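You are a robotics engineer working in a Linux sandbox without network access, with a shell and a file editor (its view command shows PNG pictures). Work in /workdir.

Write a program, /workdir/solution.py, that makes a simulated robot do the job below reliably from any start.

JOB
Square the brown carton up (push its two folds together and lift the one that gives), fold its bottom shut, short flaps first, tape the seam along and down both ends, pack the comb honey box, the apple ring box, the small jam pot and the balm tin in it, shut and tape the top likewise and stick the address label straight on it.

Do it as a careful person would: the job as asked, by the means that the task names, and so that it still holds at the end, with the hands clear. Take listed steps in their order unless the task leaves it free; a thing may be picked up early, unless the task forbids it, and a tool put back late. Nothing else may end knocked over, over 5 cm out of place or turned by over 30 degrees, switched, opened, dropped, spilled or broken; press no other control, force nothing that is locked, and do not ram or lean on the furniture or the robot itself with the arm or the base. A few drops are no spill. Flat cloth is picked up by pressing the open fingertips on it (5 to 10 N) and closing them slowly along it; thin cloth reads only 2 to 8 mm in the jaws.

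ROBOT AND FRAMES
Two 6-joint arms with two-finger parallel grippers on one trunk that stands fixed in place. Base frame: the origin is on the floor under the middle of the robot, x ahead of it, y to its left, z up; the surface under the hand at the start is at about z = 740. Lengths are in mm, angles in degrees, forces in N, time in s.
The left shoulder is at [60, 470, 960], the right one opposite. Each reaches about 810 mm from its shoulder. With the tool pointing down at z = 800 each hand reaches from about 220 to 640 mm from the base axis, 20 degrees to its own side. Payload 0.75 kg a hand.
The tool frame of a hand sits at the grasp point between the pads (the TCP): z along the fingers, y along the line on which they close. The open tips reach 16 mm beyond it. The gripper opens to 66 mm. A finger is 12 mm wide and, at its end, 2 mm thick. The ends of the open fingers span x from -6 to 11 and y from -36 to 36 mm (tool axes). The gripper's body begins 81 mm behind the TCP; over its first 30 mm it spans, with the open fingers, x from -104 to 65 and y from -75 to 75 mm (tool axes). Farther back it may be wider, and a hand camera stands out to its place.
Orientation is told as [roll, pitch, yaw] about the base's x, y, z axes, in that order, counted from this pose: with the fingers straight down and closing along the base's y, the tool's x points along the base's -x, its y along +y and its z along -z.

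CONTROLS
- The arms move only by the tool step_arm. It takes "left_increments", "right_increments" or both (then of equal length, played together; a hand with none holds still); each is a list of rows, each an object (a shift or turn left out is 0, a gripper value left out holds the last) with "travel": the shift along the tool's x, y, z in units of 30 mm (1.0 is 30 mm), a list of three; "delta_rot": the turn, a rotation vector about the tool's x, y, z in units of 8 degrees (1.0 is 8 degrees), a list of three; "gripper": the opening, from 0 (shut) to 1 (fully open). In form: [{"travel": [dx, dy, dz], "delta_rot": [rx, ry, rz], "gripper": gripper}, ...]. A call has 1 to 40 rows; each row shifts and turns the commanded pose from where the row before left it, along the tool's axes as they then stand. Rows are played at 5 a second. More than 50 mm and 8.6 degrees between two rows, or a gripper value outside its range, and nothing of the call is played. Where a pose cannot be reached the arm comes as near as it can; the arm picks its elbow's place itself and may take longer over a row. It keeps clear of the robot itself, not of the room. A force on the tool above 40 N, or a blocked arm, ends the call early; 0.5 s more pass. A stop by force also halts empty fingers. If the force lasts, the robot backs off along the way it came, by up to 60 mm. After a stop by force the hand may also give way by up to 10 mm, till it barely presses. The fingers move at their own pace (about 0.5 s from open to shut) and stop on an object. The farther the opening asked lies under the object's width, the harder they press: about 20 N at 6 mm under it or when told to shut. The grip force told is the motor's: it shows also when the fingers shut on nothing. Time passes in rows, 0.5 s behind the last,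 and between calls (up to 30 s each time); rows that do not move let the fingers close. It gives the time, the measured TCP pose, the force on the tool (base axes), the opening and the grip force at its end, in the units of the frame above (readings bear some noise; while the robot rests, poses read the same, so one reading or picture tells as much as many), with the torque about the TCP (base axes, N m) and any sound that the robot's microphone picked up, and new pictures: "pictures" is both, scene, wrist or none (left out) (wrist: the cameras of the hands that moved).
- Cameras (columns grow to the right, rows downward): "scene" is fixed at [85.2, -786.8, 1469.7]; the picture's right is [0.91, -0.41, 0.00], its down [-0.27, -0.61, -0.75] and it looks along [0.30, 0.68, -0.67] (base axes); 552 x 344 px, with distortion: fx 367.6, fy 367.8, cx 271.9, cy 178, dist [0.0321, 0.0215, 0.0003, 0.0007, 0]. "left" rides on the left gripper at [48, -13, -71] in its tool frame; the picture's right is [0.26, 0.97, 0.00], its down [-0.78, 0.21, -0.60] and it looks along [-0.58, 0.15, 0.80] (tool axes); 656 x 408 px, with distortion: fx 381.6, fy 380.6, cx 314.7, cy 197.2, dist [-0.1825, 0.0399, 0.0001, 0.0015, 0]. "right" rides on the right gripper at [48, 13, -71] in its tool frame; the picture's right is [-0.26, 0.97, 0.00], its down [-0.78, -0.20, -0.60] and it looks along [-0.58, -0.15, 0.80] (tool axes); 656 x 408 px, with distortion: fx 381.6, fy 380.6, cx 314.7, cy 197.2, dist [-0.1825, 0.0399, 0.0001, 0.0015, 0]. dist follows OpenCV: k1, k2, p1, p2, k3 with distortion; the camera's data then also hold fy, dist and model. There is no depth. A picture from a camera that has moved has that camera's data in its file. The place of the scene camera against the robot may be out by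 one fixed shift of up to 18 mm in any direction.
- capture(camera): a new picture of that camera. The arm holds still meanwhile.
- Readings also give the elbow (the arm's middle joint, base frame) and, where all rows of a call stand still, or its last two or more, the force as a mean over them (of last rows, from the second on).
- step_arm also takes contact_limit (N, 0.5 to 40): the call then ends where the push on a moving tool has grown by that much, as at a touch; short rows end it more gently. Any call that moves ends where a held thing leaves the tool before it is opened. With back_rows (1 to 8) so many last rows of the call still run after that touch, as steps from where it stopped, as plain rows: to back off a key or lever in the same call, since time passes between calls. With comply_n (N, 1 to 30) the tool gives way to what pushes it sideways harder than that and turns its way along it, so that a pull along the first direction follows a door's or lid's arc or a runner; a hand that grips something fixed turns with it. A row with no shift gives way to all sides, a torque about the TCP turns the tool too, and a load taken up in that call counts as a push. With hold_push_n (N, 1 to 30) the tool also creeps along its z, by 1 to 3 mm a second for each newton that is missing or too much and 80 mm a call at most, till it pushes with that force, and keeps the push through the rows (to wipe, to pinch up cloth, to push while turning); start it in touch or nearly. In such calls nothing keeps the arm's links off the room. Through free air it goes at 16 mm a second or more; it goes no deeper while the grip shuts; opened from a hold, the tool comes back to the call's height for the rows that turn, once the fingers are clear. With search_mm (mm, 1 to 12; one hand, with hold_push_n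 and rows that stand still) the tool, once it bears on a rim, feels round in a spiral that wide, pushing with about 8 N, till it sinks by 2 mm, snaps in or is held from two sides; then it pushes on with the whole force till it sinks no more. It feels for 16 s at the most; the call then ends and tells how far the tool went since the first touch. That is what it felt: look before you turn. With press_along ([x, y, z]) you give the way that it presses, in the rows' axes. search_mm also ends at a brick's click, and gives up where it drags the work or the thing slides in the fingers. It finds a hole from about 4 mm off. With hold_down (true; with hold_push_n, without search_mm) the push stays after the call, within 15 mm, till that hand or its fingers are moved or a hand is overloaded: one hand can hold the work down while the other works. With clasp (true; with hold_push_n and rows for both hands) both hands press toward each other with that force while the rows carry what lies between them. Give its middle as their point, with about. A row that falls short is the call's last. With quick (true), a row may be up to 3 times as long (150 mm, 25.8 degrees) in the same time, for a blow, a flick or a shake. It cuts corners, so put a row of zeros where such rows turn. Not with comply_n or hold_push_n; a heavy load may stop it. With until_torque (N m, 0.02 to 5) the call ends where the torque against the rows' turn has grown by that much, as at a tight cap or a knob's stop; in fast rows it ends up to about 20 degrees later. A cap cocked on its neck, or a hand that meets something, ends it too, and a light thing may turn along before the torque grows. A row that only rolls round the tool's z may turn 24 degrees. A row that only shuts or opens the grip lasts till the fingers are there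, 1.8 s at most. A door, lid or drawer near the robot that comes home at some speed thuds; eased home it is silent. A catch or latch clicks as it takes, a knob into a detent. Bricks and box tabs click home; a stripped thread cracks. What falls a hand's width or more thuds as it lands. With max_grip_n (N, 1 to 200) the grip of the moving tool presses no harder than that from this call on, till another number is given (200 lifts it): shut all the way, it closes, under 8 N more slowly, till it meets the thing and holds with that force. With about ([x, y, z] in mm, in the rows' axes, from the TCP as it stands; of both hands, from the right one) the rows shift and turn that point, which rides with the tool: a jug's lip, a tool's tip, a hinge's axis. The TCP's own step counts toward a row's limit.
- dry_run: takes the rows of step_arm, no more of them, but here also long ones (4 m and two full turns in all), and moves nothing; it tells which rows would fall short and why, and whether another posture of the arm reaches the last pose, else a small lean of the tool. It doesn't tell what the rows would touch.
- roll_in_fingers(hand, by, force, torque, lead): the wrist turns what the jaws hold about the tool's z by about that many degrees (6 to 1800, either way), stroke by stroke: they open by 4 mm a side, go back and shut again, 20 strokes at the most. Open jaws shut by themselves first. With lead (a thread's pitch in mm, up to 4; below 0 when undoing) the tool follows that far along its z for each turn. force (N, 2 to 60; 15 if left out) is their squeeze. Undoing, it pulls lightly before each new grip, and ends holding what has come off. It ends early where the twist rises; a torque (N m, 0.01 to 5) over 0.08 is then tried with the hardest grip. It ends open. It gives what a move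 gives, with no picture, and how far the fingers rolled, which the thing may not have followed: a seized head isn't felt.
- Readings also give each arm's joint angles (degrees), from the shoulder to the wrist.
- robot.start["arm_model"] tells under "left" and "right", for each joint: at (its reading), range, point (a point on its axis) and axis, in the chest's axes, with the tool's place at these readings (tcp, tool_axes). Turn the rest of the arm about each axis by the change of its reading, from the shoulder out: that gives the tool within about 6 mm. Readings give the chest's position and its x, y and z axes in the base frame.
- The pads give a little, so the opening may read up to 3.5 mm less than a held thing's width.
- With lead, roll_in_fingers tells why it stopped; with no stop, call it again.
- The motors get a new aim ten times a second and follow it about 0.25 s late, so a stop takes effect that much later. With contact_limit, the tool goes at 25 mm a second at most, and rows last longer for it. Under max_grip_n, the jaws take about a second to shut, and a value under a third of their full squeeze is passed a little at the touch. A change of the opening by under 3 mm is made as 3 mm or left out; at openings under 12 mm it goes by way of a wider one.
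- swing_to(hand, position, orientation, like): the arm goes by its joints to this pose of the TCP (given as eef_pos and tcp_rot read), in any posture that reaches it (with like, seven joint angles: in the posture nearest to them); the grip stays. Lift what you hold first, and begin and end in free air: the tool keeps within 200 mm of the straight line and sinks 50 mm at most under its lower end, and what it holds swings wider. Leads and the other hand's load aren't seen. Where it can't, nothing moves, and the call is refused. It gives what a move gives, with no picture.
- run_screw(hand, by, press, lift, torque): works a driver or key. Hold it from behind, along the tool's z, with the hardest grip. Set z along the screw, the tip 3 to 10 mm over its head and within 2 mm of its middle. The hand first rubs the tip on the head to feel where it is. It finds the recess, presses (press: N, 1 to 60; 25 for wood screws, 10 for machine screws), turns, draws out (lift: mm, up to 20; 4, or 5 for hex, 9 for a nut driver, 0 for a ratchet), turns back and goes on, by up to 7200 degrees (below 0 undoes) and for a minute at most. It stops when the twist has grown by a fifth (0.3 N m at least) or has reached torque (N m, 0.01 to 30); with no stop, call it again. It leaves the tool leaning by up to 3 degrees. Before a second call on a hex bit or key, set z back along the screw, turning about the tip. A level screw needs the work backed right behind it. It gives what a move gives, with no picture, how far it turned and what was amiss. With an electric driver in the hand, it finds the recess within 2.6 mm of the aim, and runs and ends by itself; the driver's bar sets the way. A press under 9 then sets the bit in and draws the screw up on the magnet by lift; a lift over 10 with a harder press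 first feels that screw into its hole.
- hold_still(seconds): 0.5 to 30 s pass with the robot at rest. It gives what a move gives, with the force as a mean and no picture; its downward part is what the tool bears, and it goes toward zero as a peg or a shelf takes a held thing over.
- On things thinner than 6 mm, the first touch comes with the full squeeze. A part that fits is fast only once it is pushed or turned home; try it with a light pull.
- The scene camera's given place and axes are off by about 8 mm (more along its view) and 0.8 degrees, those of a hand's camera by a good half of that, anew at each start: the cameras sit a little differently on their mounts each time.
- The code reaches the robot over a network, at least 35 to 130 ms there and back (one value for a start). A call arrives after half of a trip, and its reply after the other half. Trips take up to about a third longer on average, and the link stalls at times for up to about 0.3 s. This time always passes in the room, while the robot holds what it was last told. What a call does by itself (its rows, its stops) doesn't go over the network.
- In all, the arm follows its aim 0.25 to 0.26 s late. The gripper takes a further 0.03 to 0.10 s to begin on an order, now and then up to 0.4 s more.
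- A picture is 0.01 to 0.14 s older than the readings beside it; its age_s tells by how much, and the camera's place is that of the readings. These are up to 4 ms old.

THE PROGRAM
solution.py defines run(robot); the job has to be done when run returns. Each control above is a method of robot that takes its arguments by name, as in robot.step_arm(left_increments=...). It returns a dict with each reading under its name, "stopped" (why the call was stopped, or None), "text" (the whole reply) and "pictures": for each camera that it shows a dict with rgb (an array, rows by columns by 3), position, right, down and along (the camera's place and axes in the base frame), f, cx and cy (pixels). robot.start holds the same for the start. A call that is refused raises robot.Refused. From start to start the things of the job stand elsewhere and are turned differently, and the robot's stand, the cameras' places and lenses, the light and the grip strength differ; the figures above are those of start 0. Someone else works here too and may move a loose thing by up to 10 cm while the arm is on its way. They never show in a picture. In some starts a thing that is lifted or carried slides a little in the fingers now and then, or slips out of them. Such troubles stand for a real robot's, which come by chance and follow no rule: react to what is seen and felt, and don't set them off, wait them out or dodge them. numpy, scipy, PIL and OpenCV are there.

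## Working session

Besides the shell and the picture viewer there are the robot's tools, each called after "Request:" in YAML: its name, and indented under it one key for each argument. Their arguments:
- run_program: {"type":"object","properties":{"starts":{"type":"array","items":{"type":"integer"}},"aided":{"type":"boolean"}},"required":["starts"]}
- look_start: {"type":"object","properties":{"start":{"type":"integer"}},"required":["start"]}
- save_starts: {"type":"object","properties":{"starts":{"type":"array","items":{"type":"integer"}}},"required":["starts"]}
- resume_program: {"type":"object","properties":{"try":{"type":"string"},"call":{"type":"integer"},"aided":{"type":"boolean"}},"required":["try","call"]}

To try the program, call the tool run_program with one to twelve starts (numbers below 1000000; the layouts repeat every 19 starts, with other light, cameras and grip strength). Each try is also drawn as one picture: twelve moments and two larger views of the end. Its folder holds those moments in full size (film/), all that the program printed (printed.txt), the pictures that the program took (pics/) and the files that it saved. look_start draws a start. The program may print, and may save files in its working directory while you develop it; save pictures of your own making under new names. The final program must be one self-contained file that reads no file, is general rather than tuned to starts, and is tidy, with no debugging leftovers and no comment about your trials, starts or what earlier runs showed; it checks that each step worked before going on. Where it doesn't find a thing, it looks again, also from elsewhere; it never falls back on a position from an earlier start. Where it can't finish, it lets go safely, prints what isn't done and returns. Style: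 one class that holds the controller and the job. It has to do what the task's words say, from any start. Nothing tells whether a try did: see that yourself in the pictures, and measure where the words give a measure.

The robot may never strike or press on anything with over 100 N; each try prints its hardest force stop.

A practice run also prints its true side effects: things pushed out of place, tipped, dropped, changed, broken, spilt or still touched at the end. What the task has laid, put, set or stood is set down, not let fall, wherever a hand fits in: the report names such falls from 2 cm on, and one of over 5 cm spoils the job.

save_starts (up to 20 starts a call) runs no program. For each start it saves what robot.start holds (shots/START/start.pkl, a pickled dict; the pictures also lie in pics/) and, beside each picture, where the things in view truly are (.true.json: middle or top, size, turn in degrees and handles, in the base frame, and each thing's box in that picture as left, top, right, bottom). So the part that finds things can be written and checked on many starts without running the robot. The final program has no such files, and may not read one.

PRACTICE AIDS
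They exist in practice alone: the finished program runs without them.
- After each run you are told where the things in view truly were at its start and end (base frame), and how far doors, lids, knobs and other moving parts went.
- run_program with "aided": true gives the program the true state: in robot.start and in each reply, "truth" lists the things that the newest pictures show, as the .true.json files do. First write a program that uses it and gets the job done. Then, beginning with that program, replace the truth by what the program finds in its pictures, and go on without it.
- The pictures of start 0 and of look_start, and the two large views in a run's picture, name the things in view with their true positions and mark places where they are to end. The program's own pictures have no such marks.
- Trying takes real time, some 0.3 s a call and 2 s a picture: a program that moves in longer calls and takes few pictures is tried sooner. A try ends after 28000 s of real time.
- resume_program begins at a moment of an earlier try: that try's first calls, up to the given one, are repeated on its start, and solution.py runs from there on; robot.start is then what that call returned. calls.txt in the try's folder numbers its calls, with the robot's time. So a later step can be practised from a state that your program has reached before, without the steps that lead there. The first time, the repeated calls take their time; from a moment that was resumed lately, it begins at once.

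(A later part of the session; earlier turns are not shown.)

```bash
cd /workdir; cat src/e_room.py src/e_survey.py
```

```text
    # ---------------------------------------------------------------- keeping clear of things

    def arm_balls(self, hand, q, opening):
        """Balls (x, y, z, radius) that cover an arm: its fingers (the first eight), the rest of it, and its load."""
        position, axes = forward(hand, q)
        balls = [(3, side * (opening / 2 + out), z, radius) for side in (-1, 1)
                 for out, z, radius in ((2, 11, 7), (5, -8, 12), (11, -32, 19), (12, -60, 22))]
        balls = np.array(balls + GRIPPER_BALLS + self.load[hand], float)
        balls[:, :3] = position + balls[:, :3] @ axes.T
        forearm = np.linspace(position - 200 * axes[:, 2], elbow(hand, q), 6)[1:]
        return np.vstack([balls[:16], np.column_stack([forearm, np.full(5, 40.)]), balls[16:]])

    @staticmethod
    def boxes(solids):
        """Middles, axes and half sizes of boxes that are given by their corners."""
        solids = np.array(solids).reshape(-1, 8, 3)
        edges = (solids[:, [4, 2, 1]] - solids[:, :1]).transpose(0, 2, 1)
        sizes = np.linalg.norm(edges, axis=1)
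        return solids.mean(axis=1), edges / sizes[:, None], sizes / 2

    @staticmethod
    def gap(balls, boxes):
        """The least distance between balls and boxes."""
        middles, axes, halves = boxes
        over = np.abs((balls[None, :, :3] - middles[:, None]) @ axes) - halves[:, None]
        return (np.linalg.norm(np.maximum(over, 0), axis=2) + np.minimum(over.max(axis=2), 0) - balls[:, 3]).min(initial=np.inf)

    def obstacles(self, *leave_out):
        return self.boxes([solid for name, solids in self.things.items() if name not in leave_out for solid in solids])

    def clearance(self, name):
        """How far a thing is from the others."""
        own, others = self.things[name], [solid for other, solids in self.things.items() if other != name for solid in solids]
        return min(self.gap(np.pad(np.vstack(a), ((0, 0), (0, 1))), self.boxes(b)) for a, b in ((own, others), (others, own)))

    def room(self, q, balls, obstacles, other=None):
        """The least room, in mm or degrees, to the joints' ends, the robot's stand, the table, things and the other arm."""
        least = min(joint_margin(q) - 3, q[2] - 22, q[4] - 10, self.gap(balls, self.stand) - 38, self.gap(balls, obstacles),
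                    (balls[8:21, 2] - balls[8:21, 3]).min() - TABLE - 5)
        if other is not None:
            apart = np.linalg.norm(balls[:, None, :3] - other[None, :, :3], axis=2) - balls[:, 3:] - other[:, 3]
            least = min(least, apart[:21, :21].min() - 20, apart.min() - 10)
        return least

    def leeway(self, left=None, right=None, touch=()):
        """The least room along poses (position, axes[, opening]). The fingers and their load may touch the named things."""
        ways = {hand: way if isinstance(way, list) else [way] for hand, way in zip(HANDS, (left, right)) if way is not None}
        others, touched = self.obstacles(*touch), self.obstacles(*(set(self.things) - set(touch)))
        least, before = np.inf, {}
        for index in range(max(map(len, ways.values()))):
            other = None
            for hand, way in ways.items():
                position, axes, opening = (*way[min(index, len(way) - 1)], None)[:3]
                q = inverse(hand, position, axes)
                if q is None or np.abs(q - before.get(hand, q)).max() > 100:
                    return -1000. + index
                balls = self.arm_balls(hand, q, self.opening(hand) if opening is None else opening)
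                least = min(least, self.room(q, balls, others, other), self.gap(balls[8:21], touched))
                before[hand], other = q, balls
        return least

    def rehearse_rows(self, tracks):
        """Follow rows in thought alone, and note the least room that each arm has on them."""
        obstacles, least = self.obstacles(*self.rehearsal.touch), dict.fromkeys(tracks, np.inf)
        for step in list(zip(*tracks.values()))[::-2][::-1]:
            for hand, (q, opening) in zip(tracks, step):
                self.goal[hand] = q
                self.reading[hand + '_grip_width'] = self.opening(hand) if opening is None else opening
            joints = {hand: self.goal[hand] + self.offset[hand] for hand in HANDS}
            balls = {hand: self.arm_balls(hand, joints[hand], self.opening(hand)) for hand in HANDS}
            for hand in tracks:
                least[hand] = min(least[hand], self.room(joints[hand], balls[hand], obstacles, balls[HANDS[hand == 'left']]))
        self.rehearsal.rooms += least.values()
        return True

    def rehearse(self, action, style, touch):
        """Go through an action on a copy of the job that moves nothing. Gives how cramped it is and its least room."""
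        twin = copy.copy(self)
        twin.goal, twin.things, twin.places, twin.load, twin.reading = map(dict, (self.goal, self.things, self.places, self.load, self.reading))
        twin.rehearsal = SimpleNamespace(touch=touch, rooms=[])
        try:
            getattr(twin, action.__name__)(*style)
        except RuntimeError:
            return 1e9 - len(twin.rehearsal.rooms), -np.inf
        return np.exp(-np.maximum(twin.rehearsal.rooms, -40) / 3).sum(), min(twin.rehearsal.rooms)

    def best_style(self, action, *choices, touch=('carton',)):
        """The values that leave an action the most room, one from each list of choices; earlier ones are preferred."""
        known = {}

        def cost(picks):
            if picks not in known:
                known[picks] = self.rehearse(action, [row[pick] for row, pick in zip(choices, picks)], touch)
            return known[picks][0] + .02 * sum(picks)

        picks = (0,) * len(choices)
        for index in list(range(len(choices))) * 3:
            picks = min((picks[:index] + (pick,) + picks[index + 1:] for pick in range(len(choices[index]))), key=cost)
        return known[picks][1], [row[pick] for row, pick in zip(choices, picks)]

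    def perform(self, action, *choices, **options):
        """Do an action in the style that leaves it the most room."""
        room, style = self.best_style(action, *choices, **options)
        if room < -8:
            raise RuntimeError('there is no room to ' + action.__name__.replace('_', ' '))
        return action(*style)

    def travel(self, hand, position, axes, opening=None, **options):
        """Take an arm through free air to a pose, by the shortest of many ways that keeps clear of everything."""
        start, goal = self.goal[hand] + self.offset[hand], inverse(hand, position, axes)
        if joint_margin(goal) < 0:
            raise RuntimeError(f'the {hand} arm cannot reach {position.round()}')
        if self.rehearsal:
            return self.play({hand: [(goal - self.offset[hand], opening)]})
        width = max(self.opening(hand), opening or 0)
        partner = HANDS[hand == 'left']
        other = self.arm_balls(partner, self.goal[partner] + self.offset[partner], self.opening(partner))
        obstacles, legs = self.obstacles(), {}

        def room(q):
            balls = self.arm_balls(hand, q, width)
            return min(self.room(q, balls, obstacles, other), (balls[:, 2] - balls[:, 3]).min() - TABLE)

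        def leg(a, b):
            key = a.tobytes(), b.tobytes()
            if key not in legs:
                steps = np.linspace(a, b, int(np.abs((b - a) * JOINT_WEIGHT).max() / 2.5) + 3)
                legs[key] = min(room(q) - min(12, ends + 1.5 * min(np.abs(q - start).max(), np.abs(q - goal).max())) for q in steps)
            return legs[key]

        def detours(q):
            place, turned = forward(hand, q)
            home = unit((shoulder(hand) - place) * (1, 1, 0))
            shifts = [Z * 50, Z * 120, Z * 190, -60 * turned[:, 2], Z * 90 - 70 * turned[:, 2], Z * 70 + home * 90, Z * 150 + home * 130]
            return [[]] + [[q] for q in (inverse(hand, place + shift, turned) for shift in shifts) if joint_margin(q) > 3]

        ends = min(room(start), room(goal)) - 2
        ways = [[start, *first, *middle, *last, goal] for first in detours(start) for last in detours(goal)
                for middle in ([], [vec(*REST[hand])], [np.r_[REST[hand][:3], (start + goal)[3:] / 2]])]
        ways.sort(key=lambda way: np.abs(np.diff(way, axis=0) * JOINT_WEIGHT).sum() + 5 * len(way))
        for shortfall in (0, -6):
            for way in ways:
                if all(leg(a, b) >= shortfall for a, b in zip(way, way[1:])):
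                    return self.move_joints(**{hand: way[1:]}, opening=opening, **options)
        raise RuntimeError(f'the {hand} arm finds no free way to {position.round()}')

    def drag(self, name, spot, shift, press, spin=0):
        """Slide a thing over the table with the finger ends pressed on a spot of its top. False if no hand has room to."""
        def way(swing, tilt):
            return [tip(spot + share * shift + up * Z, turn(Z, swing + share * spin) @ frame(-Z, x=X) @ turn(Y, tilt), OPEN if spin else 16)
                    for share, up in ((0, 70), (0, 25), (0, 9), (0, -5), (1, -5), (1, 70))]

        own = self.things.pop(name)
        room, hand, poses = max(((min(15, self.leeway(**{hand: way(swing, tilt)})) - abs(tilt) / 3, hand, way(swing, tilt)) for hand in HANDS[::-1]
                                 for swing in range(0, 360, 20) for tilt in (0, 9, -9)), key=lambda option: option[0])
        self.things[name] = own
        if room > 0:
            self.park(HANDS[hand == 'left'])
            self.travel(hand, *poses[0])
            self.move(**{hand: poses[1]}, rest=1)
            self.settle(hand)
            self.move(**{hand: poses[2]}, speed=30, rest=1)
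            deeper = (self.feel_down(hand)[0] - spot[2] + 5 - press) * Z
            self.move(**{hand: [(position + deeper, axes) for position, axes, _ in poses[3:5]]}, speed=35, spin=10, rest=1)
            self.move(**{hand: poses[5]})
        return room > 0

    def park(self, *hands):
        for hand in hands:
            if np.abs(self.goal[hand] + self.offset[hand] - REST[hand]).max() > 3:
                self.travel(hand, *forward(hand, REST[hand]))

    # ---------------------------------------------------------------- finding things

    def survey(self):
        """Look at the table from many sides. Gives the shots."""
        shots = []
        for index, (left, right) in enumerate(zip(SURVEY['left'], SURVEY['right'])):
            scene = index in (1, 7)
            self.move_joints(left, right, opening=OPEN, rest=2, pictures='both' if scene else 'wrist')
            shots += [self.shot(name) for name in HANDS + ('scene',) * scene]
        return shots

    def surface(self, shots, colour, xs, ys, z):
        """A level grid's share of a colour, blended from the shots that face it best; nan where none sees it."""
        spots = np.stack(np.meshgrid(xs, ys, [z], indexing='ij'), axis=-1)[:, :, 0]
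        total, weights = np.zeros((2, len(xs), len(ys)), np.float32)
        for shot in shots:
            pixels, height = self.project(shot, spots), max(shot.eye[2] - z, 1)
            weight = self.sample(shot.seen, pixels) * (height ** 2 / ((spots - shot.eye) ** 2).sum(axis=2)) ** 3 * (300 / height) ** 2
            if weight.any():
                total += weight * COLOURS[colour](self.tones(shot, pixels))
                weights += weight
        return np.where(weights > 1e-3, total / np.maximum(weights, 1e-3), np.nan)

    def match(self, shots, zones, middle, reach, yaws, step):
        """Where a pattern fits best, seen from above: a score from 0 to 1, and x, y and yaw.

        Each zone of the pattern has a height, a colour, a box that it fills and a box that it leaves out.
        """
        half = int(max(np.hypot(*(np.abs(zone[2][:2]) + zone[2][2:4])) for zone in zones) / step) + 1
        xs, ys = (centre + step * np.arange(-int(far / step) - half, int(far / step) + half + 1) for centre, far in zip(middle, reach))
        views = [np.nan_to_num(self.surface(shots, colour, xs, ys, TABLE + height), nan=.25) for height, colour, _, _ in zones]
        cells = np.stack(np.meshgrid(*[np.arange(-half, half + 1.) * step] * 2, indexing='ij'), axis=-1)
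        best = -1., None
        for yaw in yaws:
            local, score = cells @ turn(Z, yaw)[:2, :2], 1.
            for view, (_, _, fills, spares) in zip(views, zones):
                mask = ramp(beyond(local, *fills), step / 2, -step / 2) * (ramp(beyond(local, *spares), -step / 2, step / 2) if spares else 1)
                score = score * np.maximum(cv2.matchTemplate(view, (mask / mask.sum()).astype(np.float32), cv2.TM_CCORR), .01)
            i, j = np.unravel_index(score.argmax(), score.shape)
            if score[i, j] > best[0]:
                best = float(score[i, j]), vec(xs[half + i], ys[half + j], yaw)
        return best[0] ** (1 / len(zones)), best[1]

    def sight(self, name, shots, near=None):
        """How surely a thing is seen, from 0 to 1, and its place (x, y, yaw): anywhere in its area or near a known place."""
        zones, yaws, area = PATTERNS[name]
        _, place = self.match(shots, zones, *(area if near is None else (near[:2], (125, 125))), range(*yaws, 8), 3.)
        return self.match(shots, zones, place[:2], (9, 9), place[2] + np.arange(-7, 7.1), 1.)

    def find(self, name, shots, near=None):
        """The place of a thing; None if it isn't seen."""
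        score, place = self.sight(name, shots, near)
        return place if score > .5 else None

    def find_table(self, shots):
        """The outline of the table's top."""
        share = self.surface(shots, 'table', np.arange(100, 1000, 5.), np.arange(-1000, 600, 5.), TABLE)
        patches = cv2.morphologyEx((np.nan_to_num(share) > .5).astype(np.uint8), cv2.MORPH_OPEN, np.ones((7, 7)))
        return cv2.convexHull((np.argwhere(patches) * 5 + (100, -1000)).astype(np.float32))

    def on_table(self, place):
        """How far a place is from the table's edge; below zero beyond it."""
        return cv2.pointPolygonTest(self.table, (float(place[0]), float(place[1])), True)

    @staticmethod
    def solids(name, place):
        """The boxes that a thing fills at a place."""
        if name in GOODS:
            length, width, height = GOODS[name]
            parts = [block((-length / 2, length / 2), (-width / 2, width / 2), (0, height))]
        elif name == 'tape gun':
            parts = [block((-17, 93), (-48, 63), (0, 60)), block((93, 154), (-63, 5), (0, 58)), block((-154, -17), (-30, -4), (0, 49))]
        elif name == 'label feeder':
            parts = [block((-33, 86), (-61, 61), (0, 76))]
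        else:
            parts = [vec(107, 0, 132) + block((-20, 0), (-215, 215), (-160, 165)) @ turn(Y, 33).T]
        return [vec(*place[:2], TABLE) + part @ turn(Z, place[2]).T for part in parts]

    def note(self, name, place):
        self.places[name] = vec(*place)
        self.things[name] = self.solids(name, place)

    def view(self, hand, target, heading, elevation, distance):
        """Take a hand's camera to where it sees a target from about this side and height. Gives its shots: one, or none."""
        here, partner, options = self.goal[hand] + self.offset[hand], HANDS[hand == 'left'], []
        other, obstacles = self.arm_balls(partner, self.goal[partner] + self.offset[partner], self.opening(partner)), self.obstacles()
        for swing, rise, far, roll in itertools.product((0, 25, -25, 50, -50), (0, 12, -12, 25), (1, .8, 1.2), range(0, 360, 30)):
            looking = turn(Z, heading + swing) @ turn(Y, -elevation - rise) @ frame(-X, x=Y)
            axes = looking @ turn(Z, roll) @ turn(X, -8) @ self.mount[hand][1].T
            q = inverse(hand, target - looking[:, 2] * distance * far - axes @ self.mount[hand][0], axes)
            if joint_margin(q) > 10:
                options.append((abs(swing) + 1.5 * abs(rise) + 90 * abs(far - 1) + .2 * np.abs((q - here) * JOINT_WEIGHT).sum(), tuple(q)))
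        roomy = (q for _, q in sorted(options) if self.room(vec(*q), self.arm_balls(hand, q, OPEN), obstacles, other) > 18)
        for q in itertools.islice(roomy, 4):
            try:
                self.travel(hand, *forward(hand, q), None if self.load[hand] else OPEN, rest=2, pictures='wrist')
                return [self.shot(hand)]
            except RuntimeError:
                continue
        return []

    def view_from_above(self, spot, heading=180):
        """A steep look at a spot on the table, with the free hand on its side."""
        hand = min(HANDS, key=lambda hand: np.linalg.norm(shoulder(hand)[:2] - spot[:2]) + 2000 * bool(self.load[hand]))
        return self.view(hand, vec(*spot[:2], TABLE + 40), heading, 68, 320)

    def search(self, name, shots=()):
        """Find and note a thing: in the given shots, else in new ones of its last place, else all over the table."""
        last, shots = self.places.get(name), list(shots)
        place = self.find(name, shots, last) if shots else None
        for heading in () if last is None else (180, 90, -90):
            if place is None:
                shots += self.view_from_above(last, heading)
                place = self.find(name, shots[-1:], last) if heading == 180 else self.find(name, shots, last)
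        for spot in itertools.product((350, 560), (300, 50, -200, -450, -700)):
            if place is None:
                place = self.find(name, self.view_from_above(spot) + self.look('scene'))
        if place is None:
            raise RuntimeError(f'the {name} is nowhere to be seen')
        self.renote(name, place)

    def renote(self, name, place):
        """Note a new sighting; a good that looks alike from several sides keeps the turn that is nearest to its last."""
        if name in GOODS and name in self.places:
            last = self.places[name][2]
            place[2] = last + (wrap(place[2] - last, 180) if GOODS[name][0] > GOODS[name][1] else 0)
        self.note(name, place)

    def still_there(self, name, hand):
        """Look at a thing just before taking it. False if it isn't where the hand was going."""
        last, shots = self.places[name], self.look(hand, *['scene'] * (name == 'label feeder'))
        score, place = self.sight(name, shots, last)
        if score <= .6:
            score, place = self.match(shots, PATTERNS[name][0], last[:2], (30, 30), last[2:], 2.)
        if score < .3 or np.linalg.norm(place[:2] - last[:2]) > (10 if score > .6 else 14):
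            self.shift(hand, 60 * Z)
            self.search(name)
            return False
        if score > .6:
            self.renote(name, place)
        return abs(wrap(self.places[name][2] - last[2])) < 8

    # ---------------------------------------------------------------- keeping track of the carton

    @staticmethod
    def shape(middle, axes, square, flaps):
        return SimpleNamespace(middle=middle, axes=axes, square=square, flaps=np.array(flaps, float))

    def lying(self, x, y, yaw, square):
        """The open carton lying on its front wall, whose middle is at x and y."""
        middle = vec(x, y, TABLE + 3.5) + turn(Z, yaw) @ vec(cos(square), 0, sin(square)) * WIDTH / 2
        return self.shape(middle, turn(Z, yaw), square, np.zeros((2, 4)))

    def changed(self, **changes):
        return self.shape(**{**vars(self.carton), **changes})

    def with_flaps(self, front, right, back, left):
        return self.changed(flaps=[(front, right, back, left), self.carton.flaps[1]])

    def note_carton(self, carton):
        self.carton = carton
        self.things['carton'] = self.carton_solids(**vars(carton))

    def carton_yaw(self):
        return np.degrees(np.arctan2(self.carton.axes[1, 0], self.carton.axes[0, 0]))

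    def rough_shift(self, shots, carton):
        """The shift and turn of a carton that put the most of it on card and the least on the bare table."""
        middle, spots = carton.middle, np.array(self.carton_solids(**vars(carton)))
        spots = np.vstack([.9 * spots + .1 * spots.mean(axis=1, keepdims=True), (spots + spots[:, [2, 3, 6, 7, 0, 1, 4, 5]]) / 2]).reshape(-1, 3)
        shifts = np.array(list(itertools.product(range(-120, 121, 12), range(-120, 121, 12), [0])))
        votes = [cv2.GaussianBlur(((card - 1.5 * table) * shot.seen).astype(np.float32), (0, 0), 3)
                 for shot in shots for card, table, _ in [self.card_on_table(shot)]]
        best = -np.inf, None
        for spin in range(-30, 31, 6):
            points = middle + (spots - middle) @ turn(Z, spin).T + shifts[:, None]
            score = sum(self.sample(vote, self.project(shot, points)).mean(axis=1) for shot, vote in zip(shots, votes))
            score = score - np.linalg.norm(shifts, axis=1) / 900 - abs(spin) / 300
            best = max(best, (score.max(), (*shifts[score.argmax(), :2], spin)), key=lambda option: option[0])
        return vec(*best[1])

    def fit_carton(self, shots, guess):
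        """Fit a guess of the carton to the shots: how many spots of its outline agree, how many are in view, and the carton."""
        def shape(numbers):
            height = TABLE + 3.5 + WIDTH / 2 * sin(numbers[3]) if guess.axes[2, 2] > .5 else guess.middle[2]
            return self.shape(vec(*numbers[:2], height), turn(Z, numbers[2]) @ guess.axes, numbers[3], numbers[4:].reshape(2, 4))

        shut = guess.flaps > 85
        start = np.r_[guess.middle[:2], 0, guess.square, guess.flaps.ravel()]
        spread = np.r_[30, 30, 10, .5 if shut.any() or guess.square < 5 else 12, np.where(shut, .5, [[14], [5]]).ravel()]
        numbers, agree, in_view = max((self.fit(shots, lambda numbers: self.carton_solids(**vars(shape(numbers))), start + np.pad(shift, (0, 9)),
                                                spread, self.card_on_anything, (28, 18, 10, 5, 3))
                                       for shift in (np.zeros(3), self.rough_shift(shots, guess))), key=lambda result: result[1])
        return agree, in_view, shape(np.r_[numbers[:4], np.where(shut.ravel(), 90, np.minimum(numbers[4:], 84))])

    def locate(self, *hands, or_else=()):
        """Look at the carton with all cameras, those of these hands taken to a good view, and note how it is: as expected, or else."""
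        shots = []
        for elevation, enough in ((52, .5), (72, .36)):
            for hand in hands:
                shots += self.view(hand, self.carton.middle + 20 * Z, 105 if hand == 'left' else -105, elevation, 430)
            shots += self.look('scene', *(hand for hand in HANDS if hand not in hands))
            agree, in_view, carton = max((self.fit_carton(shots, guess) for guess in (self.carton, *or_else)), key=lambda fit: fit[0])
            if agree > enough * max(in_view, 100):
                self.note_carton(carton)
                return shots
        raise RuntimeError('the carton is not as it should be')

    def carton_moved(self):
        """Look at the carton just before touching it. True if it isn't where the hands were going."""
        old = self.carton
        agree, in_view, new = self.fit_carton(self.look('scene', *HANDS), old)
        if agree > .4 * in_view and np.abs(np.array(self.carton_solids(**vars(new))) - self.things['carton'])[::3].max() < 8:
            return False
        self.locate(*HANDS)
        return True
```

```bash
cd /workdir; cat src/f_open.py src/g_stand.py src/h_flaps.py
```

```text
    # ---------------------------------------------------------------- opening the flat carton

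    def open_carton(self, left_shift, left_spin, right_shift, right_spin, higher):
        """Push the two folds together, the left one held down, and lift the right one over in an arc.

        The folds only give when the fingertips' edges bear on the creases themselves, so the table's height is felt first.
        """
        along, across = self.carton.axes.T[:2]
        (x, y, _), first = self.carton.middle - along * WIDTH / 2 * cos(self.carton.square), self.carton.square
        table = [TABLE, TABLE]

        def at(side, out, up, slant=1.):
            shift, spin = (left_shift, left_spin) if side > 0 else (right_shift, right_spin)
            lean, opening = 5 + slant * (14.5 + abs(spin) / 4), 0 if spin else 30 - abs(shift) / 2
            axes = frame(along * side * sin(lean) - Z * cos(lean), x=along * side) @ turn(Z, spin)
            return tip(vec(x, y, table[side < 0] + up) + out * along + shift * across, axes, opening, (8, -2 * np.sign(spin), 17))

        def arc(angle, gap=0):
            early = max(0, 1 - angle / 60)
            return (at(1, 3 * early - 119 - gap, 0),
                    at(-1, 120 + WIDTH * cos(angle) - 11 * early + gap, WIDTH * sin(angle) + (8.5 + higher) * early - 4, early))

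        def span():
            return np.linalg.norm(np.subtract(*(position + axes @ vec(3, 0, 17) for position, axes in map(self.pose, HANDS))))

        for hand, pose in zip(HANDS, (at(1, -132, 90), at(-1, 302, 90))):
            self.travel(hand, *pose)
        if not self.rehearsal and self.carton_moved():
            return
        self.move(at(1, -132, 28), at(-1, 302, 28), rest=1)
        self.settle(*HANDS)
        self.move(at(1, -131, 13), at(-1, 302, 13), speed=30, rest=1)
        table = self.feel_down(*HANDS)
        self.move(at(1, -129, 2), arc(first, 22)[1], speed=30, rest=1)
        self.settle('right', tolerance=.7)
        steady = self.move(*arc(first), speed=20, rest=1)
        wide = span()
        steady = steady and self.move_both([arc(first + angle) for angle in (4, 10, 16, 23, 30)], speed=25, rest=1)
        self.probe(*table, wide, span())
        if self.rehearsal or steady and wide - span() > 6:
            self.move_both([arc(angle) for angle in (45, 60, 75, 90, 100) if angle > first + 35], speed=40, rest=3)
        else:
            self.move_both([arc(first + 15, 4)] * steady + [arc(first, 6), arc(first, 14)], speed=40)
        self.move((self.goal_pose('left')[0] + 30 * Z - 22 * along, None), (self.goal_pose('right')[0] + 50 * Z + 15 * along, None), speed=40)
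        self.move((self.goal_pose('left')[0] + 130 * Z - 40 * along, None), (self.goal_pose('right')[0] + 60 * Z + 30 * along, None))
        if not self.rehearsal:
            shapes = [self.lying(x, y, self.carton_yaw(), square) for square in (65, 30, 2)]
            self.note_carton(shapes[0])
            self.locate(*HANDS, or_else=shapes[1:])

    def probe(self, *a):
        pass

    def make_room_to_open(self):
        """Slide and turn the flat carton to where both hands get at its folds well."""
        old, least = self.carton, min(8, self.clearance('carton') - 1)

        def moved(x, y, spin):
            return self.shape(old.middle + (x, y, 0), turn(Z, spin) @ old.axes, old.square, old.flaps)

        def rating(change):
            for share in (1, .3, .65, 1):
                self.note_carton(moved(*share * vec(*change)))
                if self.clearance('carton') < least or self.on_table(self.carton.middle) < 70:
                    return -np.inf
            room = max(self.rehearse(self.open_carton, (*style, 0, 0, 0), ['carton'])[1] for style in ((0, 0), (-30, 20)))
            return min(room, 14) - np.hypot(*change[:2]) / 30 - abs(change[2]) / 15

        crooked = -85 - self.carton_yaw()
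        change = max(itertools.product(range(-120, 121, 30), range(-120, 121, 30), (0, crooked / 2, crooked) if abs(crooked) > 12 else [0]), key=rating)
        self.note_carton(old)
        if any(change) and self.drag('carton', old.middle + 7.5 * Z, vec(*change[:2], 0), 5, change[2]):
            self.note_carton(moved(*change))
            self.locate(*HANDS)

    def open_up(self):
        shifts, spins = (0, 15, -15, 30, -30), (0, 20, -20, 35, -35)

        def cramped(wanted):
            return self.carton.square < 10 and self.best_style(self.open_carton, shifts, spins[:3], shifts, spins[:3], [0])[0] < wanted

        for higher in (0, -1.5, 0, 1.5, -3, 3):
            if cramped(7):
                self.make_room_to_open()
                if cramped(3):
                    self.slide_gun(self.gun_place())
                    self.make_room_to_open()
            self.perform(self.open_carton, shifts, spins, shifts, spins, [higher])
            if self.carton.square > 48:
                return
        raise RuntimeError('the carton does not open')

    # ---------------------------------------------------------------- standing the carton up

    def deck(self, position, axes, opening=None):
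        """A pose from the standing carton's frame: x to its right, y to its back, z up from the upper long creases."""
        turned = np.column_stack([self.carton.axes[:, 0], self.carton.axes[:, 2], Z])
        return self.carton.middle + 51 * Z + turned @ position, turned @ axes, opening

    def stand_up(self):
        """Take the lying carton by its upper near flap and stand it on its far end, still holding that flap."""
        middle, axes, square = self.carton.middle, self.carton.axes, self.carton.square
        standing = turn(Z, WORK_YAW) @ turn(X, -90)
        slant = 85 * vec(cos(square), 0, sin(square))
        pinch = vec(0, -112, slant[2] + 2)
        foot = 53 if self.carton.flaps[1].min() > 80 else 136
        corners = np.vstack([block((-120, 120), (-136, foot), [0]) + side * (slant + 3 * Z) for side in (-1, 1)])
        end = vec(*WORK_PLACE, TABLE + foot) + standing @ (85 * Z - slant)

        def way(pitch, swing):
            grasp, tilted = frame(turn(Z, swing) @ Y, x=turn(Z, swing) @ X), axes @ turn(X, -pitch)
            poses = [(middle + axes @ pinch - back * (tilted @ grasp)[:, 2], tilted @ grasp, OPEN) for back in (70, 0)]
            for share in np.linspace(0, 1, 7):
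                turned, centre = blend(tilted, standing, share), middle + (end - middle) * share
                centre[2] = TABLE + 25 * np.sqrt(share) - (corners @ turned.T)[:, 2].min()
                poses.append((centre + turned @ pinch, turned @ grasp, 0))
            return poses + [(end + standing @ pinch - 2 * Z, standing @ grasp, 0)]

        poses = max((way(pitch, swing) for pitch in (8, 15, 22, 30, 38) for swing in (0, 15, 30, -15)),
                    key=lambda poses: min(10, self.leeway(None, poses, ['carton'])))
        self.travel('right', *poses[0])
        self.move(right=poses[1], speed=70)
        self.move(right=[(*poses[1][:2], 30), (*poses[2][:2], 16)], speed=60)
        self.grip('right', 0)
        self.move(right=poses[3:-1], speed=90, spin=25)
        self.move(right=poses[-1], speed=35, rest=2)
        self.note_carton(self.changed(middle=end, axes=standing))

    def square_up(self):
        """While the right hand holds the back, push the front past square so that it springs back to square."""
        middle, turned = vec(*WORK_PLACE, TABLE + 136), turn(Z, WORK_YAW)

        def push(square, off=0):
            return tip(middle + turned @ vec(-124 - 150 * cos(square) - off, 85 - 150 * sin(square), 14), pointing(-90, 25), 0)

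        self.travel('left', *push(self.carton.square - 8, 25))
        self.move([push(square) for square in (80, 95, 110, 125)], speed=70, rest=5)
        self.move([push(square) for square in (110, 95, 88)] + [push(88, 30)], speed=60)
        self.shift('left', vec(0, 60, 60))
        self.note_carton(self.changed(middle=middle, square=90))

    def misplaced(self, slack):
        """How many times the slack, in mm and thirds of a degree, the standing carton is off its work place."""
        return max(np.linalg.norm(self.carton.middle[:2] - WORK_PLACE), 3 * abs(self.carton_yaw() - WORK_YAW)) / slack

    def straighten(self):
        """Slide the carton, which the right hand holds by a flap, onto its work place, and let go."""
        for slack in (7, 11):
            self.locate('left')
            if self.misplaced(slack) < 1:
                break
            carton, (position, axes) = self.carton, self.goal_pose('right')
            middle, turned = vec(*WORK_PLACE, carton.middle[2]), turn(Z, WORK_YAW - self.carton_yaw())
            self.move(right=(middle + turned @ (position - carton.middle), turned @ axes), speed=30, spin=10, rest=2)
            self.note_carton(self.changed(middle=middle, axes=turned @ carton.axes))
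        self.grip('right', 40)
        position, axes = self.goal_pose('right')
        self.move(right=max(((position + 65 * Z + along * self.carton.axes[:, 0], axes) for along in (0, 30, 60, 90)),
                            key=lambda pose: min(8, self.leeway(right=pose, touch=['carton']))), speed=70)
        self.locate(*HANDS)

    def at_flap(self, tilt, up, opening):
        """The pose that pinches the standing carton's near flap from above."""
        return self.deck(vec(0, -87, 61 + up), frame(-Z, x=X) @ turn(Y, tilt), opening)

    def take_by_flap(self, tilt):
        self.travel('right', *self.at_flap(tilt, 70, OPEN))
        self.move(right=self.at_flap(tilt, 0, OPEN), speed=70)
        self.grip('right', 0)

    def keep_in_place(self):
        """Bring the open carton back to its work place if it has strayed."""
        if self.misplaced(17) > 1:
            self.perform(self.take_by_flap, (0, 15, -15, 30, -30))
            self.straighten()

    # ---------------------------------------------------------------- shutting the flaps

    @staticmethod
    def on_flap(heading, angle, out, along=0.):
        """A spot on the outside of the upper flap that folds toward heading, out from its crease, in the deck's frame."""
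        reach, height = (87, 0) if heading % 180 else (122, -4)
        return turn(Z, heading) @ vec(out * sin(angle) - 2 * cos(angle) - reach, along, out * cos(angle) + 2 * sin(angle) + height)

    def crease_short_flaps(self, left_skew, right_skew):
        """Fold both short flaps in by pressing on their edges, which hardly shoves the carton."""
        def both(angle, press):
            slope, overlap = (np.interp(angle, (20, 40, 55, 70, 100), row) for row in ((-16, 0, 15, 25, 33), (26, 24, 22, 20, 18)))
            return [self.deck(*ski(self.on_flap(heading, angle, FLAP, askew) - press * Z, turn(Z, heading) @ turn(Y, slope) @ Z, heading + askew, 40, overlap))
                    for heading, askew in ((0, left_skew), (180, right_skew))]

        for hand, pose in zip(HANDS, both(0, -35)):
            self.travel(hand, *pose)
        self.move(*both(0, -6))
        self.move_both([both(angle, press) for angle, press in ((0, 7), (8, 9), (16, 9), (25, 9), (40, 9), (55, 8), (70, 7), (82, 6), (94, 6))], speed=45)
        self.move_both([both(angle, -4) for angle in (80, 65, 50)] + [both(50, -70)], speed=90)
        self.note_carton(self.with_flaps(0, 47, 0, 47))

    def shut_flaps(self, left_skew, right_skew):
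        """Hold both short flaps down, lever the front flap over them, fold the back flap, and keep the left hand on the seam."""
        def left(spot, press, pitch, opening=0, roll=0, skew=left_skew):
            return self.deck(*tip(spot - press * Z, pointing(skew, pitch, roll), opening, (8, 0, 17)))

        def corner(heading, angle, press, aside=0):
            roll = np.interp(angle, (16, 40, 55), (20, 8, 0))
            spot = self.on_flap(heading + 90, angle, FLAP, 117) - turn(Z, heading) @ vec(0, aside, press)
            return self.deck(*ski(spot, turn(Z, heading) @ turn(X, roll) @ turn(Y, -5) @ Z, heading + (right_skew if heading else left_skew), 0, 58))

        def lever(spot, press, pitch=68, opening=OPEN):
            return self.deck(*tip(spot - press * Z, pointing(-90, pitch, 90), opening, (3, -opening / 2 - 1, 17)))

        def shorts(angle, press):
            return (left(self.on_flap(0, angle, np.interp(angle, (50, 90), (48, 31)), 30), press, 31, skew=max(left_skew, -12)),
                    lever(self.on_flap(180, angle, 62, 68), press))

        for hand, pose in zip(HANDS, shorts(45, -75)):
            self.travel(hand, *pose)
        self.move(*shorts(45, -5), speed=90)
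        self.move_both([shorts(angle, press) for angle, press in ((60, 2), (75, 6), (90, 10))], speed=50)
        self.move(right=[lever(vec(60, -out, -2), 9, 68, opening) for out, opening in ((76, 56), (83, 46), (85, 38))], speed=25)
        self.move(right=[lever(vec(60, -85, -2), 9, pitch, opening) for pitch, opening in ((65, 30), (61, 22), (56, 14))], speed=25, spin=12)
        self.move(right=lever(vec(60, -85, -2), 9, 38, 14), spin=15)
        self.move([left(vec(-88, 30, 0), -75, 25, skew=max(left_skew, -12)), corner(0, 44, -25)], speed=90)
        self.move([corner(0, 44, -3), corner(0, 44, 12)], speed=40)
        self.move(right=[lever(vec(60, -out, up), 0, pitch, 44) for out, up, pitch in ((70, 0, 40), (35, 22, 50), (-5, 55, 62), (-20, 95, 76))], speed=70)
        self.move([corner(0, 60, 14), corner(0, 75, 14), corner(0, 90, 14, 14)], speed=50)
        self.move(left(vec(-100, -50, 2), 22, 26, 0, 15), speed=50)
        self.note_carton(self.with_flaps(90, 90, 0, 90))
        self.travel('right', *corner(180, 0, -35))
        self.move(right=corner(180, 0, -6))
        self.move(right=[corner(180, angle, 15) for angle in (0, 8, 16, 25, 35, 45)], speed=45)
        self.move(right=[corner(180, 60, 13), corner(180, 75, 11), corner(180, 90, 10, 6)], speed=45)
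        self.move([left(vec(-90, -14, 2), 12, 30, 0, 22), left(vec(-80, 0, 2), 14, 30, 28, 22), left(vec(-80, 0, 2), 32, 30, 28)], speed=40)
        self.shift('right', 90 * Z)
        self.note_carton(self.with_flaps(90, 90, 90, 90))
```

```bash
cd /workdir; cat src/i_tape.py src/j_turn.py src/m_job.py src/z_tail.py
```

```text
    # ---------------------------------------------------------------- taping

    def gun_grasp(self, place, up, opening, axes=GUN_GRIP[1]):
        """The pose that takes the lying gun by its handle; by default so slanted that the gun's weight rests the handle on the hand."""
        return vec(*place[:2], TABLE + 29 + up) + turn(Z, place[2]) @ GUN_GRIP[0], turn(Z, place[2]) @ axes, opening

    def gun_room(self, place):
        """How well a place suits the gun between the seams: clear of the carton's work place, and easy to take it from."""
        own = self.things.pop('tape gun')
        corners = np.column_stack([np.vstack(self.solids('tape gun', place)), np.zeros(24)])
        room = min(self.leeway(right=[self.gun_grasp(place, up, 50) for up in (110, 50, -5)]), self.gap(corners, self.obstacles()) - 10,
                   (-560 - place[1]) / 2, self.on_table(place) - 70)
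        self.things['tape gun'] = own
        return room

    def grip_gun(self, axes):
        """True if the right hand has closed on the gun's handle."""
        self.travel('right', *self.gun_grasp(self.places['tape gun'], 90, 50, axes))
        if not self.still_there('tape gun', 'right'):
            return False
        place = self.places['tape gun']
        self.move(right=self.gun_grasp(place, 50, 50, axes), rest=1)
        self.settle('right')
        self.move(right=self.gun_grasp(place, 0, 50, axes), speed=60)
        self.grip('right', 0)
        if not 17 < self.opening('right') < 28:
            self.release_gun(place, axes)
            return False
        self.gun_home = place if self.gun_home is None else self.gun_home
        return True

    def release_gun(self, place, axes):
        self.move(right=self.gun_grasp(place, 0, 30, axes), speed=10)
        self.grip('right', 50)
        self.move(right=self.gun_grasp(place, 90, 50, axes), speed=80)
        self.note('tape gun', place)

    def slide_gun(self, place):
        """Slide the gun over the table to a place. True once it lies there."""
        if np.abs(self.places['tape gun'] - place).max() > 12 and self.grip_gun(TOOL_DOWN):
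            self.move(right=self.gun_grasp(place, 1, 0, TOOL_DOWN), speed=45, spin=10, rest=1)
            self.release_gun(place, TOOL_DOWN)
            self.search('tape gun')
        return np.abs(self.places['tape gun'] - place).max() <= 12

    def gun_place(self):
        """A near place that suits the gun and, while the carton is flat, is out of the way of the hand that opens it."""
        hand = np.array([(*(self.carton.middle + out * self.carton.axes[:, 0] + up * Z), 30) for out, up in ((235, 30), (285, 70), (335, 85))])

        def rating(place):
            in_the_way = np.clip(12 - self.gap(hand, self.boxes(self.solids('tape gun', place))), 0, 30) / 3 * (self.carton.square < 10)
            room = self.gun_room(place)
            return min(room, 16, 5 * room - 24) - in_the_way - np.linalg.norm(place - self.places['tape gun']) / 50

        return max((vec(*place) for place in itertools.product(range(380, 481, 25), range(-610, -686, -25), (5, 15))), key=rating)

    def lay_gun_ready(self):
        """True once the gun lies where it suits."""
        if self.gun_room(self.places['tape gun']) < 7:
            self.slide_gun(self.gun_place())
        return self.gun_room(self.places['tape gun']) > 3

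    def take_gun(self):
        """True if the right hand has lifted the gun."""
        if self.gun_room(self.places['tape gun']) < 1:
            self.lay_gun_ready()
        if not self.grip_gun(GUN_GRIP[1]):
            return False
        self.things.pop('tape gun')
        self.in_hand = GUN_GRIP
        self.load['right'] = [(*(vec(*ball[:3]) - GUN_GRIP[0]) @ GUN_GRIP[1], ball[3]) for ball in GUN_BALLS]
        self.move(right=self.gun_grasp(self.places['tape gun'], 110, 0), speed=80)
        return True

    def roller(self, along, up, lean, across=0):
        """The pose that holds the gun upright over the seam, with its handle leaning to the left and its roller at this spot."""
        axes = turn(Y, -lean) @ frame(-Y, x=-Z)
        return self.deck(vec(along, across, up) + axes @ (self.in_hand[0] - ROLLER), axes @ self.in_hand[1], 0)

    def put_gun_down(self):
        place = self.places['tape gun']
        self.travel('right', *self.gun_grasp(place, 90, 0))
        self.move(right=self.gun_grasp(place, 25, 0), rest=1)
        self.settle('right')
        self.move(right=self.gun_grasp(place, -5, 0), speed=30)
        self.in_hand, self.load['right'] = None, []
        self.release_gun(place, GUN_GRIP[1])

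    def roll(self, *spots, **options):
        return self.move(right=[self.roller(*spot) for spot in spots], **options)

    def start_tape(self, lean):
        """Roll the tape up the right wall and along the seam as far as the left hand, which holds the flaps."""
        self.travel('right', *self.roller(165, 45, lean + 12))
        self.roll((152, -31, lean), rest=1)
        self.settle('right')
        self.roll((110, -31, lean), (112, -6, lean), (110, -33, lean), speed=30)
        self.roll((113, -6, lean), speed=30)
        self.roll((140, -2, lean + 1), (138, 18, lean + 4), (124, 26, lean + 5), (110, 22, lean + 5), (110, 2, lean + 3), (0, 2, 15), speed=40)
        self.shift('left', 60 * Z)

    def holds(self):
        """The roomiest poses in which the left hand can press on the far long flap while the gun goes by.

        The jaws stay about level, since a fingertip that lies on its side digs into the card.
        """
        poses = [self.deck(*tip(vec(along, 68, 2), pointing(heading, pitch, flip + roll), 0, (3 + 5 * cos(flip), 0, 17))) for along in (-70, -45, -20, 5)
                 for heading in range(-70, 1, 10) for pitch in (20, 28, 36, 45) for flip in (0, 180) for roll in (0, -25, 25)]
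        guns = [self.roller(*spot) for spot in ((-60, 2, 18), (-112, 4, 28), (-142, 18, 40), (-148, -34, 47))]
        return sorted(poses, key=lambda pose: -self.leeway([(pose[0] + up * Z, *pose[1:]) for up in (35, -20)], guns, ['carton']))[:10]

    def end_tape(self, hold, lean):
        """With the left hand pressing the carton down, roll on and down the left wall, and part the tape by drawing the gun off."""
        self.travel('left', hold[0] + 35 * Z, *hold[1:])
        self.shift('left', -55 * Z, speed=40)
        self.roll((-60, 2, 18), (-112, 4, 28), (-122, 22, 34), (-142, 18, 40), (-150, -6, lean), speed=40)
        self.roll((-110, -6, lean), speed=30)
        self.roll((-110, -30, lean), speed=30)
        self.roll((-110, -2, lean), (-110, -30, lean), speed=30)
        self.roll((-148, -28, lean), (-148, -5, 42), (-142, 30, 32), (-110, 110, 15), speed=60)
        self.roll((80, 130, 15))
        self.shift('left', 70 * Z - 25 * hold[1][:, 2], speed=50)

    def tape_signs(self, shots):
        """How much more orange than the card beside it each stretch of the seam and of its two legs looks at best; nan if unseen."""
        stretches = [(vec(along, 0, 2), Z) for along in range(-110, 111, 20)]
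        stretches += [(vec(124 * side, 0, up), side * X) for side in (-1, 1) for up in (-10, -27)]
        signs = np.full(len(stretches), np.nan)
        for shot, (index, (spot, normal)) in itertools.product(shots, enumerate(stretches)):
            points = np.array([[self.deck(spot + side * across * Y, normal)[0] for across in (7, 10, 13, 36, 39, 42)] for side in (-1, 1)])
            pixels = self.project(shot, points)
            if unit(shot.eye - points[0, 0]) @ self.deck(spot, normal)[1] > .25 and self.sample(shot.seen, pixels).min() > .99:
                warm = self.tones(shot, pixels).warm
                signs[index] = np.fmax(signs[index], warm[:, :3].mean() - warm[:, 3:].mean())
        return signs

    def hold_seam(self, skew):
        def at(press):
            return self.deck(*tip(vec(-80, 0, 2 - press), pointing(skew, 30), 28, (8, 0, 17)))

        self.travel('left', *at(-50))
        self.move(at(32), speed=40)

    def tape_seam(self):
        """With the left hand on the seam: tape it. True if the tape lies all along it and down both ends."""
        self.insist(self.take_gun)
        self.perform(self.start_tape, (12, 16, 8, 4))
        self.perform(self.end_tape, self.holds(), (47, 44, 50))
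        self.park('left')
        self.put_gun_down()
        return not (self.tape_signs(self.locate(*HANDS)) < .05).any()

    def close_end(self):
        """Shut the upper end of the standing carton and tape it."""
        skews = (-12, -17, -7, -22, -27, 7, 12, 17, 22), (0, 6, -6, 12, -12, 18, -18)
        self.keep_in_place()
        self.perform(self.crease_short_flaps, *skews)
        self.locate(*HANDS)
        self.perform(self.shut_flaps, *skews)
        self.locate('right')
        for _ in range(3):
            if self.tape_seam():
                return
            self.perform(self.hold_seam, skews[0])
            self.locate('right')
        raise RuntimeError('the tape does not stick')

    # ---------------------------------------------------------------- turning the carton over

    def plan_lay_down(self, place):
        """The roomiest way to clasp the end walls and lay the carton on its back: room, place and each hand's poses.

        The hands stay about square to the walls, since only the fingers' very ends grip card.
        """
        start, end, first_yaw = self.carton.middle, vec(*place, TABLE + 89), self.carton_yaw()

        def clasp(side, roll, hinge, near, angle, gap=-10, up=0):
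            share = angle / 90
            turned = turn(Z, first_yaw + (LYING_YAW - first_yaw) * share) @ turn(X, -angle)
            middle = start + (end - start) * share + Z * (up + 50 * sin(2 * angle))
            return tip(middle + turned @ vec(side * (124 + gap), -near, 10), turned @ frame(-side * X, x=Z) @ turn(Z, roll) @ turn(Y, hinge), 56)

        def way(hand, *style):
            poses = ([clasp(*style, 0, 28), clasp(*style, 0, 8), clasp(*style, 0)] + [clasp(*style, angle, up=25) for angle in range(0, 91, 15)]
                     + [clasp(*style, 90, up=2), clasp(*style, 90, 10), clasp(*style, 90, 30, 15)])
            return self.leeway(**{hand: poses}), poses

        carton = self.things.pop('carton')
        ways = [max((way(hand, side, roll, hinge, near) for roll in range(0, 360, 15) for hinge in (0, -5) for near in (42, 30)), key=lambda way: way[0])
                for hand, side in zip(HANDS, (-1, 1))]
        self.things['carton'] = carton
        return min(ways[0][0], ways[1][0]), end, ways[0][1], ways[1][1]

    def nudge(self, heading, pitch):
        """Turn the carton a little to face the robot, by a push on the left end of its near wall."""
        def at(out):
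            return self.deck(*tip(vec(-105, -89 - out, -60), pointing(heading, pitch), 0))

        self.travel('left', *at(25))
        self.move([at(-22), at(25)], speed=30)
        self.note_carton(self.changed(middle=self.carton.middle + 12 * self.carton.axes[:, 2], axes=turn(Z, -5) @ self.carton.axes))

    def lay_down(self):
        """Lay the carton on its back, open end to the robot. False if it had to be turned first."""
        plans = []
        for place in LYING_PLACES:
            plans.append(self.plan_lay_down(place))
            if plans[-1][0] > 6:
                break
        room, end, left, right = max(plans, key=lambda plan: plan[0])
        if room < 3 and self.carton_yaw() > -76:
            self.perform(self.nudge, (30, 20, 10, 40, 0), (45, 30, 60))
            self.locate(*HANDS)
            return False
        if room < -5:
            raise RuntimeError('there is no room to lay the carton down')
        self.travel('left', *left[0])
        self.travel('right', *right[0])
        self.move(left[1], right[1], speed=60, rest=1)
        self.settle(*HANDS)
        self.move(left[2], right[2], speed=25, rest=1)
        self.move(left[3:-3], right[3:-3], speed=70, spin=24)
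        self.move(left[-3], right[-3], speed=30, rest=1)
        self.move(left[-2:], right[-2:], speed=40)
        self.note_carton(self.shape(end, turn(Z, LYING_YAW), 90, [[0] * 4, [90] * 4]))
        return True

    # ---------------------------------------------------------------- the job

    @staticmethod
    def insist(step, *arguments):
        """Repeat a step till it has worked."""
        if not any(step(*arguments) for _ in range(4)):
            raise RuntimeError(step.__name__.replace('_', ' ') + ' keeps failing')

    def find_things(self):
        """True once the cameras are placed and all things are found."""
        for hand in HANDS:
            self.anchor(hand)
        shots = self.survey()
        flat = self.calibrate(shots)
        if flat is not None:
            self.note_carton(self.lying(*flat, 2))
            self.table = self.find_table(shots)
            for name in reversed(PATTERNS):
                self.search(name, shots)
        return flat is not None

    def square_carton(self):
        self.insist(self.find_things)
        self.insist(self.lay_gun_ready)
        self.open_up()
        self.park('left')
        self.stand_up()
        self.square_up()
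        self.straighten()

    def shut_and_tape_bottom(self):
        self.close_end()

    def turn_carton_over(self):
        self.insist(self.lay_down)
        self.locate(*HANDS)
        self.park('left')
        self.stand_up()
        self.straighten()

    def shut_and_tape_top(self):
        self.close_end()

    def put_gun_back(self):
        self.insist(self.slide_gun, self.gun_home)

    def label_carton(self):
        self.insist(self.stick_label)

    def let_go(self):
        """Set down what the hands hold and take them away from everything."""
        for hand in HANDS:
            held = next((name for name in self.places if name not in self.things), None) if self.load[hand] else None
            try:
                if held in GOODS:
                    self.set_down(hand, held, self.places[held], self.style)
                elif held:
                    self.put_gun_down()
                self.grip(hand, OPEN, max_grip_n=200)
                self.park(hand)
            except (RuntimeError, self.robot.Refused) as trouble:
                print(f'The {hand} hand stays where it is: {trouble}')

    def run(self):
        steps = [self.square_carton, self.shut_and_tape_bottom, self.turn_carton_over, self.pack_goods,
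                 self.shut_and_tape_top, self.put_gun_back, self.label_carton]
        try:
            while steps:
                steps[0]()
                steps.pop(0)
        except (RuntimeError, self.robot.Refused) as trouble:
            print(f'Stopped: {trouble}. Not done:', ', '.join(step.__name__.replace('_', ' ') for step in steps))
        self.let_go()


def run(robot):
    CartonJob(robot).run()
```

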